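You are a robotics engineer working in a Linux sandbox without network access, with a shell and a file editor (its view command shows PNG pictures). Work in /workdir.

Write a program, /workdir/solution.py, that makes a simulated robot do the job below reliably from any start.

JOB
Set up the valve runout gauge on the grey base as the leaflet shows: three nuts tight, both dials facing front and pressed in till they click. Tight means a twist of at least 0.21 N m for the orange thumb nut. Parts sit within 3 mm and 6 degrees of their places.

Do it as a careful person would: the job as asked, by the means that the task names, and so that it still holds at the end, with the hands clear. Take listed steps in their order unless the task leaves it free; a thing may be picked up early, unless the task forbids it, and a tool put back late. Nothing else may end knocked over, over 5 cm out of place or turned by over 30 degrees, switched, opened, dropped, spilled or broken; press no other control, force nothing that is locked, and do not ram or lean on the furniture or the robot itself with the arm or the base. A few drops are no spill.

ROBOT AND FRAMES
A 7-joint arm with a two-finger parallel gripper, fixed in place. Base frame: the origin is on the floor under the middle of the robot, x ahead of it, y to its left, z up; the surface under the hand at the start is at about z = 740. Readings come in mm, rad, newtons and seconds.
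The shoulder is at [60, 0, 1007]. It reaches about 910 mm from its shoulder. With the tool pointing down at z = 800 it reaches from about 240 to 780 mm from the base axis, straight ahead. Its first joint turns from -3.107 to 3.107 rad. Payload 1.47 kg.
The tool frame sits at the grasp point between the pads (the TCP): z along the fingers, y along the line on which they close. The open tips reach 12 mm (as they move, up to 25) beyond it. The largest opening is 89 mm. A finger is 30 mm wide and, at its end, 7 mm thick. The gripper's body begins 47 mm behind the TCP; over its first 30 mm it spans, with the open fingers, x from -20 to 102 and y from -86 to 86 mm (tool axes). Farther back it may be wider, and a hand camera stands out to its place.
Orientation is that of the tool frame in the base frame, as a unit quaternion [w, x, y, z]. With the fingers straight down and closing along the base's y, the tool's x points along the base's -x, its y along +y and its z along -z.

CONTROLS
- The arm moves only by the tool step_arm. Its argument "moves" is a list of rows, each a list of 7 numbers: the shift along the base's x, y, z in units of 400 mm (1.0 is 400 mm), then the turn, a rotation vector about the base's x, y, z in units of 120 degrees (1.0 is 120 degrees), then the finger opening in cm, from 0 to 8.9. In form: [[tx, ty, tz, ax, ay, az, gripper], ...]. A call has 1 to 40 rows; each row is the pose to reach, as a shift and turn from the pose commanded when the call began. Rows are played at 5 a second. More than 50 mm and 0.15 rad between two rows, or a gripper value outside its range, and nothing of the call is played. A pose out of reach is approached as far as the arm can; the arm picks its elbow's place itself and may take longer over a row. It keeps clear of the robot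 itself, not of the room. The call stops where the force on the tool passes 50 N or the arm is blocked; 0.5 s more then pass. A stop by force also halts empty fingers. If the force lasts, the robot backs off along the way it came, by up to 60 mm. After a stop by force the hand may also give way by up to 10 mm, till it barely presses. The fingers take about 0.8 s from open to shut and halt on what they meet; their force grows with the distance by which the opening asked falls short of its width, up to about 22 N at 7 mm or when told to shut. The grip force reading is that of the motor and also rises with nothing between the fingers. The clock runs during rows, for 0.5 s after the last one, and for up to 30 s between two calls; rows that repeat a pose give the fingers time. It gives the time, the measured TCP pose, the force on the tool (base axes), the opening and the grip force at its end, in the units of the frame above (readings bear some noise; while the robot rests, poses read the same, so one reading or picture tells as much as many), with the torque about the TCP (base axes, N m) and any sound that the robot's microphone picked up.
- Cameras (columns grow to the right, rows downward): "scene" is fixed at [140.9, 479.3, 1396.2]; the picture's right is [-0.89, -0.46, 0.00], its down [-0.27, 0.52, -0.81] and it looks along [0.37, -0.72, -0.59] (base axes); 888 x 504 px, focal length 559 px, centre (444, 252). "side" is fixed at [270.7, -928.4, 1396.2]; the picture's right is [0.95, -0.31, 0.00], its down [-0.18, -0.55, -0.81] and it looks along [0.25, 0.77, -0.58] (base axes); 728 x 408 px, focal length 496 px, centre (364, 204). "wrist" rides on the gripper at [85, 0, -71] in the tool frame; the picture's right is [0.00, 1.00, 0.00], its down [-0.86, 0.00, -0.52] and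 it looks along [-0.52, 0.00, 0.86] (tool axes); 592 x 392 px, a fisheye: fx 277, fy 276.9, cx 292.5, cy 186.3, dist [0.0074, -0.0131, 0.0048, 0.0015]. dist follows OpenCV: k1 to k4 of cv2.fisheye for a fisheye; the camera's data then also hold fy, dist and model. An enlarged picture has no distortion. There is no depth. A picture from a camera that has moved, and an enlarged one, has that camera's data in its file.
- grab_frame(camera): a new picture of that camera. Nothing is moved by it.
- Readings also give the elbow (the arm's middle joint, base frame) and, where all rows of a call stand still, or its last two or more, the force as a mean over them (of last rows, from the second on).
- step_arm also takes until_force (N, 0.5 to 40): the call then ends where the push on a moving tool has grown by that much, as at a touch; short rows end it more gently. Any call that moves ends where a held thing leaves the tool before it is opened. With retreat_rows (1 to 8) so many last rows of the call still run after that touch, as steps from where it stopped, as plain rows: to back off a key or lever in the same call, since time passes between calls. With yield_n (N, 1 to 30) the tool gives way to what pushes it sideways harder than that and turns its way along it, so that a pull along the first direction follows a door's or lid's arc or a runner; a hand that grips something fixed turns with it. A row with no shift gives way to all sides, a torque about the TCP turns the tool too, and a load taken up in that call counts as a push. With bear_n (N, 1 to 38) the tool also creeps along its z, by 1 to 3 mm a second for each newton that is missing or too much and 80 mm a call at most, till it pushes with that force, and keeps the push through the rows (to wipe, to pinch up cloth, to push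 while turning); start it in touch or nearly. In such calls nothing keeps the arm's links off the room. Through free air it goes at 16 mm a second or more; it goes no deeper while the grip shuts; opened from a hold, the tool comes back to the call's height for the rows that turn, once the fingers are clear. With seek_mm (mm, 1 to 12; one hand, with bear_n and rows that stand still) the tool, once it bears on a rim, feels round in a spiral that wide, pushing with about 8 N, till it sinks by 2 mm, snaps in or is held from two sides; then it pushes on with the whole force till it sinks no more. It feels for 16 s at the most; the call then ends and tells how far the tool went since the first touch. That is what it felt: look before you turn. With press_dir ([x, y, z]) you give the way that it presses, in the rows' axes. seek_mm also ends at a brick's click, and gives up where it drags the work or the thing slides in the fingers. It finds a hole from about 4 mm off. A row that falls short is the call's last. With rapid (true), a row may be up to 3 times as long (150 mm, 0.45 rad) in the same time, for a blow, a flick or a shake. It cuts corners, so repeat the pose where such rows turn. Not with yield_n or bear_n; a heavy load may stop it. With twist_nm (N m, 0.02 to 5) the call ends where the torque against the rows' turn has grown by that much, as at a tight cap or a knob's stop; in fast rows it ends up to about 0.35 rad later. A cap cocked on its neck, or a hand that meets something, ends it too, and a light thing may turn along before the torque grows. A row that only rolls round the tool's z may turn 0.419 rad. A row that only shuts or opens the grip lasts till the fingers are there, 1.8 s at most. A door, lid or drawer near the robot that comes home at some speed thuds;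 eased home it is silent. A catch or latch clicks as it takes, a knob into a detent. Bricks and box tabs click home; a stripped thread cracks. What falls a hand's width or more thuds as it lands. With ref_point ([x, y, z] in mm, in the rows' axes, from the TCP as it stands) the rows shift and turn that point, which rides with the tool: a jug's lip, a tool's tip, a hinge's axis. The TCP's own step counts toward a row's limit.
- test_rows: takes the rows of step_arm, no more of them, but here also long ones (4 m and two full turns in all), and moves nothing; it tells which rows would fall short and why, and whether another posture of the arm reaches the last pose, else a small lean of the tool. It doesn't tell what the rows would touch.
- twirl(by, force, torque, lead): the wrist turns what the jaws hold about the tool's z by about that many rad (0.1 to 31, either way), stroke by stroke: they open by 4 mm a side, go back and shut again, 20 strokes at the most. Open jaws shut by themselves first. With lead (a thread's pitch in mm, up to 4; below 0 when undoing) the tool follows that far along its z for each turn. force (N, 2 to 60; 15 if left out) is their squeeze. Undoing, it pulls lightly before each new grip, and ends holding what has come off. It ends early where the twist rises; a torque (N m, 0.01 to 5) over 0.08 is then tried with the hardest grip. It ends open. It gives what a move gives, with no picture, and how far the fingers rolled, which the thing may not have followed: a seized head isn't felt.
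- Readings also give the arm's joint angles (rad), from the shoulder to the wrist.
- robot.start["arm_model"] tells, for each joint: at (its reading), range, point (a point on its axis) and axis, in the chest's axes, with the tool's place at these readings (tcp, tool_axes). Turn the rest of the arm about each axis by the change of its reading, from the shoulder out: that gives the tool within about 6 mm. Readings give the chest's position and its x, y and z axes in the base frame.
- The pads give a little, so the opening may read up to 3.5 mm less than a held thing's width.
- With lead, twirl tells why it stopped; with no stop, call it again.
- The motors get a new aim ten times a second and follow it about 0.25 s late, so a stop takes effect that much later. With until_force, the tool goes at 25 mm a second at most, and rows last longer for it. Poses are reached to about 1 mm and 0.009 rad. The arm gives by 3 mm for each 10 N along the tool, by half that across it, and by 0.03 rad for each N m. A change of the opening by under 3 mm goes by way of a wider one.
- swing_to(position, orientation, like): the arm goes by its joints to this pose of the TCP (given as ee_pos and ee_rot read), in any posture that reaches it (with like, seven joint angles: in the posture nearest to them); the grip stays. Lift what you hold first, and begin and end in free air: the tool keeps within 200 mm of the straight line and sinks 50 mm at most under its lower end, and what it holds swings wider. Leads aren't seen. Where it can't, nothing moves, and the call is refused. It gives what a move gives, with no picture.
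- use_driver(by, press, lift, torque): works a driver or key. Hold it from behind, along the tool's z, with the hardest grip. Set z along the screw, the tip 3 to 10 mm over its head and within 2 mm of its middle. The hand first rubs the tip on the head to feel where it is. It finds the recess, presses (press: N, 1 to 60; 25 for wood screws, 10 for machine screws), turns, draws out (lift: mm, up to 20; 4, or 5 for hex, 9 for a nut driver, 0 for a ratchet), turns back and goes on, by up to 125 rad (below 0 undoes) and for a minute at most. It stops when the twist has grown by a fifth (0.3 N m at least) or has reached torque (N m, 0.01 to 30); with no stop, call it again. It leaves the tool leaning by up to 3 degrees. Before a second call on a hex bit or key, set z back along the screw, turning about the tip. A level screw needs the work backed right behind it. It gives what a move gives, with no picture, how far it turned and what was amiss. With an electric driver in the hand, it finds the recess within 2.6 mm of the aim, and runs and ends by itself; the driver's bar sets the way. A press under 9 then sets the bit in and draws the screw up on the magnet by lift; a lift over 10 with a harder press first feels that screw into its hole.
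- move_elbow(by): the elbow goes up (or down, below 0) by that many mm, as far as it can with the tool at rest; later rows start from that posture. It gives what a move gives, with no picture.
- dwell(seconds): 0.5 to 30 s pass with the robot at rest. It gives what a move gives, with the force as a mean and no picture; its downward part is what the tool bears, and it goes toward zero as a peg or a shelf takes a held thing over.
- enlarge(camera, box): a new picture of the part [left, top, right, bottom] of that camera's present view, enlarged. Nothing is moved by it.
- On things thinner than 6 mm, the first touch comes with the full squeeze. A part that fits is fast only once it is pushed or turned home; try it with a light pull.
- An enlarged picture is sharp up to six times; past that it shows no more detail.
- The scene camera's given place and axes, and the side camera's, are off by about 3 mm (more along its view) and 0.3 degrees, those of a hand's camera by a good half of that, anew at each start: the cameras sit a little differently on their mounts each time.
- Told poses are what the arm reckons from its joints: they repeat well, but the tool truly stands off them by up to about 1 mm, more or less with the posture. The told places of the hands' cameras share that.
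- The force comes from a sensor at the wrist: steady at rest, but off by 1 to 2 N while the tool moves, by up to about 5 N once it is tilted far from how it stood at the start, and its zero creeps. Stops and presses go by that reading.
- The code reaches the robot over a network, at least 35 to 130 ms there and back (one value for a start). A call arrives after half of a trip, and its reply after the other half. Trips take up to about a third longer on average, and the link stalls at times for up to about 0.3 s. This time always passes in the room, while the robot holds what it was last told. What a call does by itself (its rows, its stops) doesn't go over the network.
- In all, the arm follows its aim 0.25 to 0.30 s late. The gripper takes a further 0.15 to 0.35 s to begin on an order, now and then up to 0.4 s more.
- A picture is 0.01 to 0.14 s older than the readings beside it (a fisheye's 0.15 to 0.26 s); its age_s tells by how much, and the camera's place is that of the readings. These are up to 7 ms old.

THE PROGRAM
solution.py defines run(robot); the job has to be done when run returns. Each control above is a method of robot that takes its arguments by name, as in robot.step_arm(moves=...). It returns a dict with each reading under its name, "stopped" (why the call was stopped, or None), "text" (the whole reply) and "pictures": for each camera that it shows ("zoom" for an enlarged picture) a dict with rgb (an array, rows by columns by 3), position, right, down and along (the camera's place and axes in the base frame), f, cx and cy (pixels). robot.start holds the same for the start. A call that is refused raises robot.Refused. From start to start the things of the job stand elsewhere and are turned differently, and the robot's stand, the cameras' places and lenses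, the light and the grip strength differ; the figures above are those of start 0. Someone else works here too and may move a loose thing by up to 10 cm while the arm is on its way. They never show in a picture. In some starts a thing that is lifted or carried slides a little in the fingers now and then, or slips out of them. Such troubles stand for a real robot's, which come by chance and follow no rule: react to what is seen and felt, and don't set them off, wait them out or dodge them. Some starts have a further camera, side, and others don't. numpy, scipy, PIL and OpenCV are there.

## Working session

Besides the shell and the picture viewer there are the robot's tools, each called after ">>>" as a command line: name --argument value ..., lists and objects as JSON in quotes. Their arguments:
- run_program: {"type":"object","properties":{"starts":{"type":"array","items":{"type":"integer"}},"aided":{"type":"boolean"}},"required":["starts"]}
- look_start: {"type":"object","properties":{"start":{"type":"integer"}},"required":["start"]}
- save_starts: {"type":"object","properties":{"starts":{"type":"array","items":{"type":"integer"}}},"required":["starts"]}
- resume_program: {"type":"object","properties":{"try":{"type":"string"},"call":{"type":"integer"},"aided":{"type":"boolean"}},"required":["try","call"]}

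Start 0 reads:
t: 0.0
ee_pos: [384.0, -78.1, 1104.8]
ee_rot: [0.0, 0.0, 1.0, 0.0]
contact_force: [0.0, 0.0, 0.0]
torque: [0.0, 0.0, 0.0]
finger_gap: 88.9
grip_force: 0.1
joint angles: [-0.606, -0.503, 0.269, 2.098, 0.127, 1.532, 2.768]
elbow: [-12.0, 67.0, 1288.0]
chest position: [0.0, 0.0, 1007.0]
chest axes: [[1.0, 0.0004, 0.0], [-0.0004, 1.0, 0.0], [0.0, 0.0, 1.0]]
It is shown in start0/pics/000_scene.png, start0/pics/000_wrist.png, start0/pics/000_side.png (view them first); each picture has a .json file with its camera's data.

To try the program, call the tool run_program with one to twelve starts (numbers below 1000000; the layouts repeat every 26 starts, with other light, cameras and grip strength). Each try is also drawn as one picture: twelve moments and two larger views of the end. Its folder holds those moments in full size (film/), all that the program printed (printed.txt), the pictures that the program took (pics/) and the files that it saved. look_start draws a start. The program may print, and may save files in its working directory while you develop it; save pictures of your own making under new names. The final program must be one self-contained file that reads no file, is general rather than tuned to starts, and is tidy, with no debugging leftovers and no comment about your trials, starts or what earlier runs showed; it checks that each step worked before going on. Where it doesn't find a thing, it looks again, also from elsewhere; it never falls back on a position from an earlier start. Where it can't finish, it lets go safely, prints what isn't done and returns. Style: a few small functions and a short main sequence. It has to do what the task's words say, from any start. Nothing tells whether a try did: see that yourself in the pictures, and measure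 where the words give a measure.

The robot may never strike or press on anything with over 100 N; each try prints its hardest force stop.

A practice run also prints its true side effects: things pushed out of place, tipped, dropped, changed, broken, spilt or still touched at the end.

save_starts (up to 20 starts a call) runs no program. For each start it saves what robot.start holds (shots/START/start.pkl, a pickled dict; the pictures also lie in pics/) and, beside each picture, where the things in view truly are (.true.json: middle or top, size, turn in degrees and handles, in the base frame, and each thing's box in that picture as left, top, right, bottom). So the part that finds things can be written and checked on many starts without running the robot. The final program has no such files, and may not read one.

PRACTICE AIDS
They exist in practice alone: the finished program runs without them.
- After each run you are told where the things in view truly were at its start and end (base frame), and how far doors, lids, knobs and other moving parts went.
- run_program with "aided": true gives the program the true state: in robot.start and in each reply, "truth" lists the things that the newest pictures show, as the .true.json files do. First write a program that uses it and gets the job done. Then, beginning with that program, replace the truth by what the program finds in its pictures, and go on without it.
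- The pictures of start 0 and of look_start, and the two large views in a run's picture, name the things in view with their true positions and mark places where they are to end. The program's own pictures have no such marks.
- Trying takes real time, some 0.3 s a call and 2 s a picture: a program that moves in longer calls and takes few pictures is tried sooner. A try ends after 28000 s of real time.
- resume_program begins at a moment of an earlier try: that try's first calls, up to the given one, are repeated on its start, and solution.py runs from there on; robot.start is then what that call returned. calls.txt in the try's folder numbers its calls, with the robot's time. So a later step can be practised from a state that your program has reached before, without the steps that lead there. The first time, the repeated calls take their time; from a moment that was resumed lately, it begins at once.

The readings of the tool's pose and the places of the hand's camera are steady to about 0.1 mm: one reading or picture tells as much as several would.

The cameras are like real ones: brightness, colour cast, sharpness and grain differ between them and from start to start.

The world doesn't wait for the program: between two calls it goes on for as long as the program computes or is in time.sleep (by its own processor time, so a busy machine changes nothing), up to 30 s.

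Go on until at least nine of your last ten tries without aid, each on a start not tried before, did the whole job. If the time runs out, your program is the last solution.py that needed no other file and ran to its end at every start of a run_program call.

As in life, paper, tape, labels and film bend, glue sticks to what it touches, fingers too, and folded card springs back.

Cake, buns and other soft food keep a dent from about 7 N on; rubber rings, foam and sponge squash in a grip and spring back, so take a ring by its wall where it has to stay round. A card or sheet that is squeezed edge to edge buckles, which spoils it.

```bash
cd /workdir; ls -laR . | head -50; cat start0/pics/*.json; nproc; free -g; python3 -V; pip list 2>/dev/null
```

```text
.:
total 16
drwxr-xr-x  4 agent agent 4096 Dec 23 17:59 .
drwxr-xr-x 22 root  root  4096 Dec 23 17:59 ..
drwxr-xr-x  2 agent agent 4096 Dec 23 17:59 pics
drwxr-xr-x  3 agent agent 4096 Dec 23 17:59 start0

./pics:
total 8
drwxr-xr-x 2 agent agent 4096 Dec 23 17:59 .
drwxr-xr-x 4 agent agent 4096 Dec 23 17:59 ..

./start0:
total 12
drwxr-xr-x 3 agent agent 4096 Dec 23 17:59 .
drwxr-xr-x 4 agent agent 4096 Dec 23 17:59 ..
drwxr-xr-x 2 agent agent 4096 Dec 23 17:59 pics

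./start0/pics:
total 1344
drwxr-xr-x 2 agent agent   4096 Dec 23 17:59 .
drwxr-xr-x 3 agent agent   4096 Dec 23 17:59 ..
-rw-r--r-- 1 agent agent    196 Jan  1  1970 000_scene.json
-rw-r--r-- 1 agent agent 632372 Jan  1  1970 000_scene.png
-rw-r--r-- 1 agent agent    195 Jan  1  1970 000_side.json
-rw-r--r-- 1 agent agent 436810 Jan  1  1970 000_side.png
-rw-r--r-- 1 agent agent    267 Jan  1  1970 000_wrist.json
-rw-r--r-- 1 agent agent 279572 Jan  1  1970 000_wrist.png
{"position": [140.9, 479.3, 1396.2], "right": [-0.886, -0.4637, 0.0], "down": [-0.2736, 0.5228, -0.8073], "along": [0.3743, -0.7153, -0.5901], "f": 559.1, "cx": 444.0, "cy": 252.0, "age_s": 0.124}{"position": [270.7, -928.4, 1396.2], "right": [0.95, -0.3122, 0.0], "down": [-0.1813, -0.5517, -0.8141], "along": [0.2541, 0.7734, -0.5808], "f": 495.9, "cx": 364.0, "cy": 204.0, "age_s": 0.116}{"position": [298.1, -77.8, 1175.3], "right": [-0.0013, 1.0, -0.0009], "down": [0.856, 0.0016, 0.517], "along": [0.517, -0.0001, -0.856], "f": 277.0, "cx": 292.5, "cy": 186.3, "fy": 276.9, "dist": [0.0074, -0.0131, 0.0048, 0.0015], "model": "fisheye", "age_s": 0.233}2
               total        used        free      shared  buff/cache   available
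Mem:               3           0           3           0           0           3
Swap:              0           0           0
Python 3.13.15
```

View /workdir/start0/pics/000_scene.png

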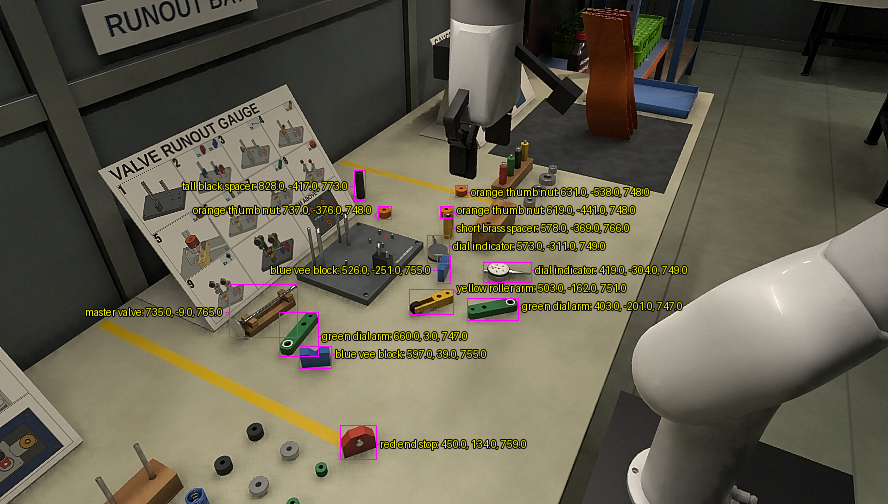

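View /workdir/start0/pics/000_wrist.png

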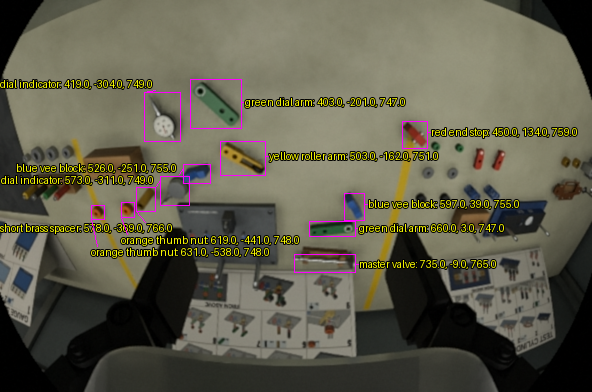

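View /workdir/start0/pics/000_side.png

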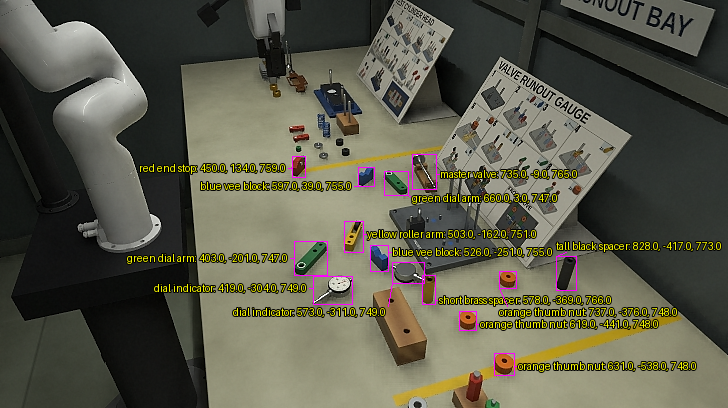

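```bash
cd /workdir; cat > solution.py <<'E'
import pickle
def run(robot):
    s=robot.start
    print({k:v for k,v in s.items() if k!='pictures'})
    r=robot.enlarge(camera='scene',box=[90,80,370,340]); print(r['text'])
    r=robot.enlarge(camera='scene',box=[95,130,245,260])
    r=robot.enlarge(camera='scene',box=[200,90,350,220])
    r=robot.enlarge(camera='scene',box=[140,210,290,340])
    r=robot.enlarge(camera='scene',box=[290,200,440,310])
    r=robot.enlarge(camera='side',box=[430,50,630,270])
    r=robot.enlarge(camera='side',box=[380,170,520,280])
    print({k:v for k,v in r['pictures']['zoom'].items() if k!='rgb'}, r['pictures']['zoom']['rgb'].shape)
E
```

```text
(no output)
```

>>> run_program --starts '[0]' --aided true

```text
start 0: the program ran to its end; ended at 1 s after 7 calls; force stops 0; side effects: none; picture: runs/001_start0/film.png
truly, at the start (base frame, mm): blue vee block middle [526.0, -251.0, 755.0], turned 14.0 degrees; blue vee block middle [597.0, 39.0, 755.0], turned -56.0 degrees; red end stop middle [450.0, 134.0, 759.0], turned 141.0 degrees; master valve middle [735.0, -9.0, 765.0], turned -97.0 degrees; yellow roller arm middle [503.0, -162.0, 751.0], turned -33.0 degrees; tall black spacer middle [828.0, -417.0, 773.0], turned 65.0 degrees; green dial arm middle [403.0, -201.0, 747.0], turned -47.0 degrees; short brass spacer middle [578.0, -369.0, 766.0], turned 35.0 degrees; green dial arm middle [660.0, 3.0, 747.0], turned -173.0 degrees; dial indicator middle [573.0, -311.0, 749.0], turned -142.0 degrees; dial indicator middle [419.0, -304.0, 749.0], turned -66.0 degrees; orange thumb nut middle [737.0, -376.0, 748.0], turned -145.0 degrees; orange thumb nut middle [619.0, -441.0, 748.0], turned 99.0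 degrees; orange thumb nut middle [631.0, -538.0, 748.0], turned 80.0 degrees
truly, at the end (base frame, mm): blue vee block middle [526.0, -251.0, 755.0], turned 14.0 degrees; blue vee block middle [597.0, 39.0, 755.0], turned -56.0 degrees; red end stop middle [450.0, 134.0, 759.0], turned 141.0 degrees; master valve middle [735.0, -9.0, 765.0], turned -97.0 degrees; yellow roller arm middle [503.0, -162.0, 751.0], turned -33.0 degrees; tall black spacer middle [828.0, -417.0, 773.0], turned 65.0 degrees; green dial arm middle [403.0, -201.0, 747.0], turned -47.0 degrees; short brass spacer middle [578.0, -369.0, 766.0], turned 35.0 degrees; green dial arm middle [660.0, 3.0, 747.0], turned -173.0 degrees; dial indicator middle [573.0, -311.0, 749.0], turned -142.0 degrees; dial indicator middle [419.0, -304.0, 749.0], turned -66.0 degrees; orange thumb nut middle [737.0, -376.0, 748.0], turned -145.0 degrees; orange thumb nut middle [619.0, -441.0, 748.0], turned 99.0 degrees; orange thumb nut middle [631.0, -538.0, 748.0], turned 80.0 degrees
', 'centre': [503.0, -162.0, 751.0], 'size': [20.0, 82.0, 22.0], 'yaw': -33.0, 'tilt': 0, 'foot_top_z': [740.0, 762.0]}, {'name': 'tall black spacer', 'centre': [828.0, -417.0, 773.0], 'size': [20.0, 20.0, 66.0], 'yaw': 65.0, 'tilt': 0, 'foot_top_z': [740.0, 806.0]}, {'name': 'green dial arm', 'centre': [403.0, -201.0, 747.0], 'size': [22.0, 90.0, 14.0], 'yaw': -47.0, 'tilt': 0, 'foot_top_z': [740.0, 754.0]}, {'name': 'short brass spacer', 'centre': [578.0, -369.0, 766.0], 'size': [20.0, 20.0, 52.0], 'yaw': 35.0, 'tilt': 0, 'foot_top_z': [740.0, 792.0]}, {'name': 'green dial arm', 'centre': [660.0, 3.0, 747.0], 'size': [22.0, 90.0, 14.0], 'yaw': -173.0, 'tilt': 0, 'foot_top_z': [740.0, 754.0]}, {'name': 'dial indicator', 'centre':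 [573.0, -311.0, 749.0], 'size': [42.0, 18.0, 90.0], 'yaw': -142.0, 'tilt': 90, 'foot_top_z': [740.0, 758.0]}, {'name': 'dial indicator', 'centre': [419.0, -304.0, 749.0], 'size': [42.0, 18.0, 90.0], 'yaw': -66.0, 'tilt': 90, 'foot_top_z': [740.0, 758.0]}, {'name': 'orange thumb nut', 'centre': [737.0, -376.0, 748.0], 'size': [28.0, 28.0, 16.0], 'yaw': -145.0, 'tilt': 0, 'foot_top_z': [740.0, 756.0]}, {'name': 'orange thumb nut', 'centre': [619.0, -441.0, 748.0], 'size': [28.0, 28.0, 16.0], 'yaw': 99.0, 'tilt': 0, 'foot_top_z': [740.0, 756.0]}, {'name': 'orange thumb nut', 'centre': [631.0, -538.0, 748.0], 'size': [28.0, 28.0, 16.0], 'yaw': 80.0, 'tilt': 0, 'foot_top_z': [740.0, 756.0]}], 'arm_model': {'at': [-0.60598, -0.50335, 0.26913, 2.09823, 0.12811, 1.53205, 2.76739], 'range': [[-3.05433, 3.05433], [-2.02458, 2.05949], [-3.05433, 3.05433], [-0.05236, 3.15905], [-3.05433, 3.05433], [-1.65806, 3.10669], [-3.05433, 3.05433]], 'point': [[60.0, 0.0, 0.0], [60.0, 0.0, 0.0], [-56.2, 80.5, 256.7], [-11.8, 66.7, 281.1], [313.2, -50.1, 344.5], [313.2, -50.1, 344.5], [383.9, -77.9, 247.5]], 'axis': [[0.0, 0.0, 1.0], [0.5696, 0.8219, 0.0], [-0.3965, 0.2748, 0.8759], [0.3576, 0.925, -0.1283], [0.9302, -0.365, -0.039], [0.3653, 0.9309, -0.0006], [-0.0003, -0.0005, -1.0]], 'slides': [False, False, False, False, False, False, False], 'tcp': [383.9, -78.0, 97.7], 'tool_axes': [[-1.0, -0.0002, 0.0003], [-0.0002, 1.0, -0.0005], [-0.0003, -0.0005, -1.0]]}}
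1.94 times; it has an f, cx and cy of its own
{'position': array([ 270.7, -928.4, 1396.2]), 'right': array([ 0.95  , -0.3122,  0.    ]), 'down': array([-0.1813, -0.5517, -0.8141]), 'along': array([ 0.2541,  0.7734, -0.5808]), 'f': 1839.5, 'cx': 45.0, 'cy': 126.1, 'age_s': 0.12} (408, 728, 3)
```

>>> save_starts --starts '[0,1,2,3,4,5,6,7,8,9,10,11,12]'

```text
shots/0: start.pkl, pics/000_scene.true.json, pics/000_wrist.true.json, pics/000_side.true.json
shots/1: start.pkl, pics/000_scene.true.json, pics/000_wrist.true.json, pics/000_side.true.json
shots/2: start.pkl, pics/000_scene.true.json, pics/000_wrist.true.json, pics/000_side.true.json
shots/3: start.pkl, pics/000_scene.true.json, pics/000_wrist.true.json, pics/000_side.true.json
shots/4: start.pkl, pics/000_scene.true.json, pics/000_wrist.true.json, pics/000_side.true.json
shots/5: start.pkl, pics/000_scene.true.json, pics/000_wrist.true.json, pics/000_side.true.json
shots/6: start.pkl, pics/000_scene.true.json, pics/000_wrist.true.json, pics/000_side.true.json
shots/7: start.pkl, pics/000_scene.true.json, pics/000_wrist.true.json, pics/000_side.true.json
shots/8: start.pkl, pics/000_scene.true.json, pics/000_wrist.true.json, pics/000_side.true.json
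shots/9: start.pkl, pics/000_scene.true.json, pics/000_wrist.true.json, pics/000_side.true.json
shots/10: start.pkl, pics/000_scene.true.json, pics/000_wrist.true.json, pics/000_side.true.json
shots/11: start.pkl, pics/000_scene.true.json, pics/000_wrist.true.json, pics/000_side.true.json
shots/12: start.pkl, pics/000_scene.true.json, pics/000_wrist.true.json, pics/000_side.true.json
```

```bash
cd /workdir; ls -R runs/001_start0 | head -60; cat runs/001_start0/printed.txt | head -c 3000; echo; cat shots/0/pics/000_scene.true.json
```

```text
runs/001_start0:
calls.txt
film
film.png
pics
printed.txt
solution.py

runs/001_start0/film:
00_0s.png
01_0s.png
02_0s.png
03_0s.png
04_0s.png
05_0s.png
06_1s.png
07_1s.png
08_1s.png
09_1s.png
10_1s.png
11_1s.png

runs/001_start0/pics:
000_scene.json
000_scene.png
000_side.json
000_side.png
000_wrist.json
000_wrist.png
001_zoom.json
001_zoom.png
002_zoom.json
002_zoom.png
003_zoom.json
003_zoom.png
004_zoom.json
004_zoom.png
005_zoom.json
005_zoom.png
006_zoom.json
006_zoom.png
007_zoom.json
007_zoom.png
{'stopped': None, 'text': 't: 0.0\nee_pos: [384.0, -78.1, 1104.8]\nee_rot: [0.0, 0.0, 1.0, 0.0]\ncontact_force: [0.0, 0.0, 0.0]\ntorque: [0.0, 0.0, 0.0]\nfinger_gap: 88.9\ngrip_force: 0.1\njoint angles: [-0.606, -0.503, 0.269, 2.098, 0.127, 1.532, 2.768]\nelbow: [-12.0, 67.0, 1288.0]\nchest position: [0.0, 0.0, 1007.0]\nchest axes: [[1.0, 0.0004, 0.0], [-0.0004, 1.0, 0.0], [0.0, 0.0, 1.0]]', 't': 0.0, 'ee_pos': [384.0, -78.1, 1104.8], 'ee_rot': [0.0, 0.0, 1.0, 0.0], 'contact_force': [0.0, 0.0, 0.0], 'torque': [0.0, 0.0, 0.0], 'finger_gap': 88.9, 'grip_force': 0.1, 'joint angles': [-0.606, -0.503, 0.269, 2.098, 0.127, 1.532, 2.768], 'elbow': [-12.0, 67.0, 1288.0], 'chest position': [0.0, 0.0, 1007.0], 'chest axes': [[1.0, 0.0004, 0.0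], [-0.0004, 1.0, 0.0], [0.0, 0.0, 1.0]], 'truth': [{'name': 'blue vee block', 'centre': [526.0, -251.0, 755.0], 'size': [14.0, 44.0, 30.0], 'yaw': 14.0, 'tilt': 0, 'foot_top_z': [740.0, 770.0]}, {'name': 'blue vee block', 'centre': [597.0, 39.0, 755.0], 'size': [14.0, 44.0, 30.0], 'yaw': -56.0, 'tilt': 0, 'foot_top_z': [740.0, 770.0]}, {'name': 'red end stop', 'centre': [450.0, 134.0, 759.0], 'size': [23.0, 44.0, 38.0], 'yaw': 141.0, 'tilt': 0, 'foot_top_z': [740.0, 778.0]}, {'name': 'master valve', 'centre': [735.0, -9.0, 765.0], 'size': [130.0, 36.0, 36.0], 'yaw': -97.0, 'tilt': 0, 'foot_top_z': [747.0, 783.0]}, {'name': 'yellow roller arm', 'centre': [503.0, -162.0, 751.0], 'size': [20.0, 82.0, 22.0], 'yaw': -33.0, 'tilt': 0, 'foot_top_z': [740.0, 762.0]}, {'name': 'tall black spacer', 'centre': [828.0, -417.0, 773.0], 'size': [20.0, 20.0, 66.0], 'yaw': 65.0, 'tilt': 0, 'foot_top_z': [740.0, 806.0]}, {'name': 'green dial arm', 'centre': [403.0, -201.0, 747.0], 'size': [22.0, 90.0, 14.0], 'yaw': -47.0, 'tilt': 0, 'foot_top_z': [740.0, 754.0]}, {'name': 'short brass spacer', 'centre': [578.0, -369.0, 766.0], 'size': [20.0, 20.0, 52.0], 'yaw': 35.0, 'tilt': 0, 'foot_top_z': [740.0, 792.0]}, {'name': 'green dial arm', 'centre': [660.0, 3.0, 747.0], 'size': [22.0, 90.0, 14.0], 'yaw': -173.0, 'tilt': 0, 'foot_top_z': [740.0, 754.0]}, {'name': 'dial indicator', 'centre': [573.0, -311.0, 749.0], 'size': [42.0, 18.0, 90.0], 'yaw': -142.0, 'tilt': 90, 'foot_top_z': [740.0, 758.0]}, {'name': 'dial indicator', 'centre': [419.0, -304.0, 749.0], 'size': [42.0, 18.0, 90.0], 'yaw': -66.0, 'tilt': 90, 'foot_top_z': [740.0, 758.0]}, {'name': 'orange thumb nut', 'centre': [737.0, -376.0, 748.0], 'size': [28.0, 28.0, 16.0], 'yaw': -145.0, 'tilt': 0, 'foot_top_z': [740.0, 756.0]}, {'name':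 'orange thumb nut', 'centre': [619.0, -441.0, 748.0], 'size': [28.0, 28.0, 16.0], 'yaw': 99.0, 'tilt': 0, 'foot_top_z': [740.0, 756.0]}, {'name': 'orange thumb nut', 'centre': [631.0, -538.0, 748.0], 'size': [28.0, 28.0, 16.0], 'yaw': 80.0, 'tilt': 0, 'foot_top_z': [740.0, 756.0]}], 'arm_model': {'at': [-0.60598, -0.50335, 0.26913, 2.09823, 0.12811, 1.53205, 2.76739], 'range': [[-3.05433, 3.05433], [-2.02458, 2.05949], [-3.05433, 3.05433], [-0.05236,
{"time_s": 0.0, "things": [{"name": "blue vee block", "centre": [526.0, -251.0, 755.0], "size": [14.0, 44.0, 30.0], "yaw": 14.0, "tilt": 0, "foot_top_z": [740.0, 770.0], "box": [437, 255, 450, 283]}, {"name": "blue vee block", "centre": [597.0, 39.0, 755.0], "size": [14.0, 44.0, 30.0], "yaw": -56.0, "tilt": 0, "foot_top_z": [740.0, 770.0], "box": [299, 346, 331, 368]}, {"name": "red end stop", "centre": [450.0, 134.0, 759.0], "size": [23.0, 44.0, 38.0], "yaw": 141.0, "tilt": 0, "foot_top_z": [740.0, 778.0], "box": [340, 425, 376, 459]}, {"name": "master valve", "centre": [735.0, -9.0, 765.0], "size": [130.0, 36.0, 36.0], "yaw": -97.0, "tilt": 0, "foot_top_z": [747.0, 783.0], "box": [229, 284, 297, 337]}, {"name": "yellow roller arm", "centre": [503.0, -162.0, 751.0], "size": [20.0, 82.0, 22.0], "yaw": -33.0, "tilt": 0, "foot_top_z": [740.0, 762.0], "box": [409, 289, 453, 314]}, {"name": "tall black spacer", "centre": [828.0, -417.0, 773.0], "size": [20.0, 20.0, 66.0], "yaw": 65.0, "tilt": 0, "foot_top_z": [740.0, 806.0], "box": [354, 170, 365, 200]}, {"name": "green dial arm", "centre": [403.0, -201.0, 747.0], "size": [22.0, 90.0, 14.0], "yaw": -47.0, "tilt": 0, "foot_top_z": [740.0, 754.0], "box": [467, 298, 518, 320]}, {"name": "short brass spacer", "centre": [578.0, -369.0, 766.0], "size": [20.0, 20.0, 52.0], "yaw": 35.0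, "tilt": 0, "foot_top_z": [740.0, 792.0], "box": [443, 213, 453, 239]}, {"name": "green dial arm", "centre": [660.0, 3.0, 747.0], "size": [22.0, 90.0, 14.0], "yaw": -173.0, "tilt": 0, "foot_top_z": [740.0, 754.0], "box": [279, 312, 318, 356]}, {"name": "dial indicator", "centre": [573.0, -311.0, 749.0], "size": [42.0, 18.0, 90.0], "yaw": -142.0, "tilt": 90, "foot_top_z": [740.0, 758.0], "box": [427, 235, 449, 263]}, {"name": "dial indicator", "centre": [419.0, -304.0, 749.0], "size": [42.0, 18.0, 90.0], "yaw": -66.0, "tilt": 90, "foot_top_z": [740.0, 758.0], "box": [483, 262, 531, 282]}, {"name": "orange thumb nut", "centre": [737.0, -376.0, 748.0], "size": [28.0, 28.0, 16.0], "yaw": -145.0, "tilt": 0, "foot_top_z": [740.0, 756.0], "box": [378, 206, 391, 219]}, {"name": "orange thumb nut", "centre": [619.0, -441.0, 748.0], "size": [28.0, 28.0, 16.0], "yaw": 99.0, "tilt": 0, "foot_top_z": [740.0, 756.0], "box": [440, 206, 453, 218]}, {"name": "orange thumb nut", "centre": [631.0, -538.0, 748.0], "size": [28.0, 28.0, 16.0], "yaw": 80.0, "tilt": 0, "foot_top_z": [740.0, 756.0], "box": [455, 185, 467, 197]}]}
```

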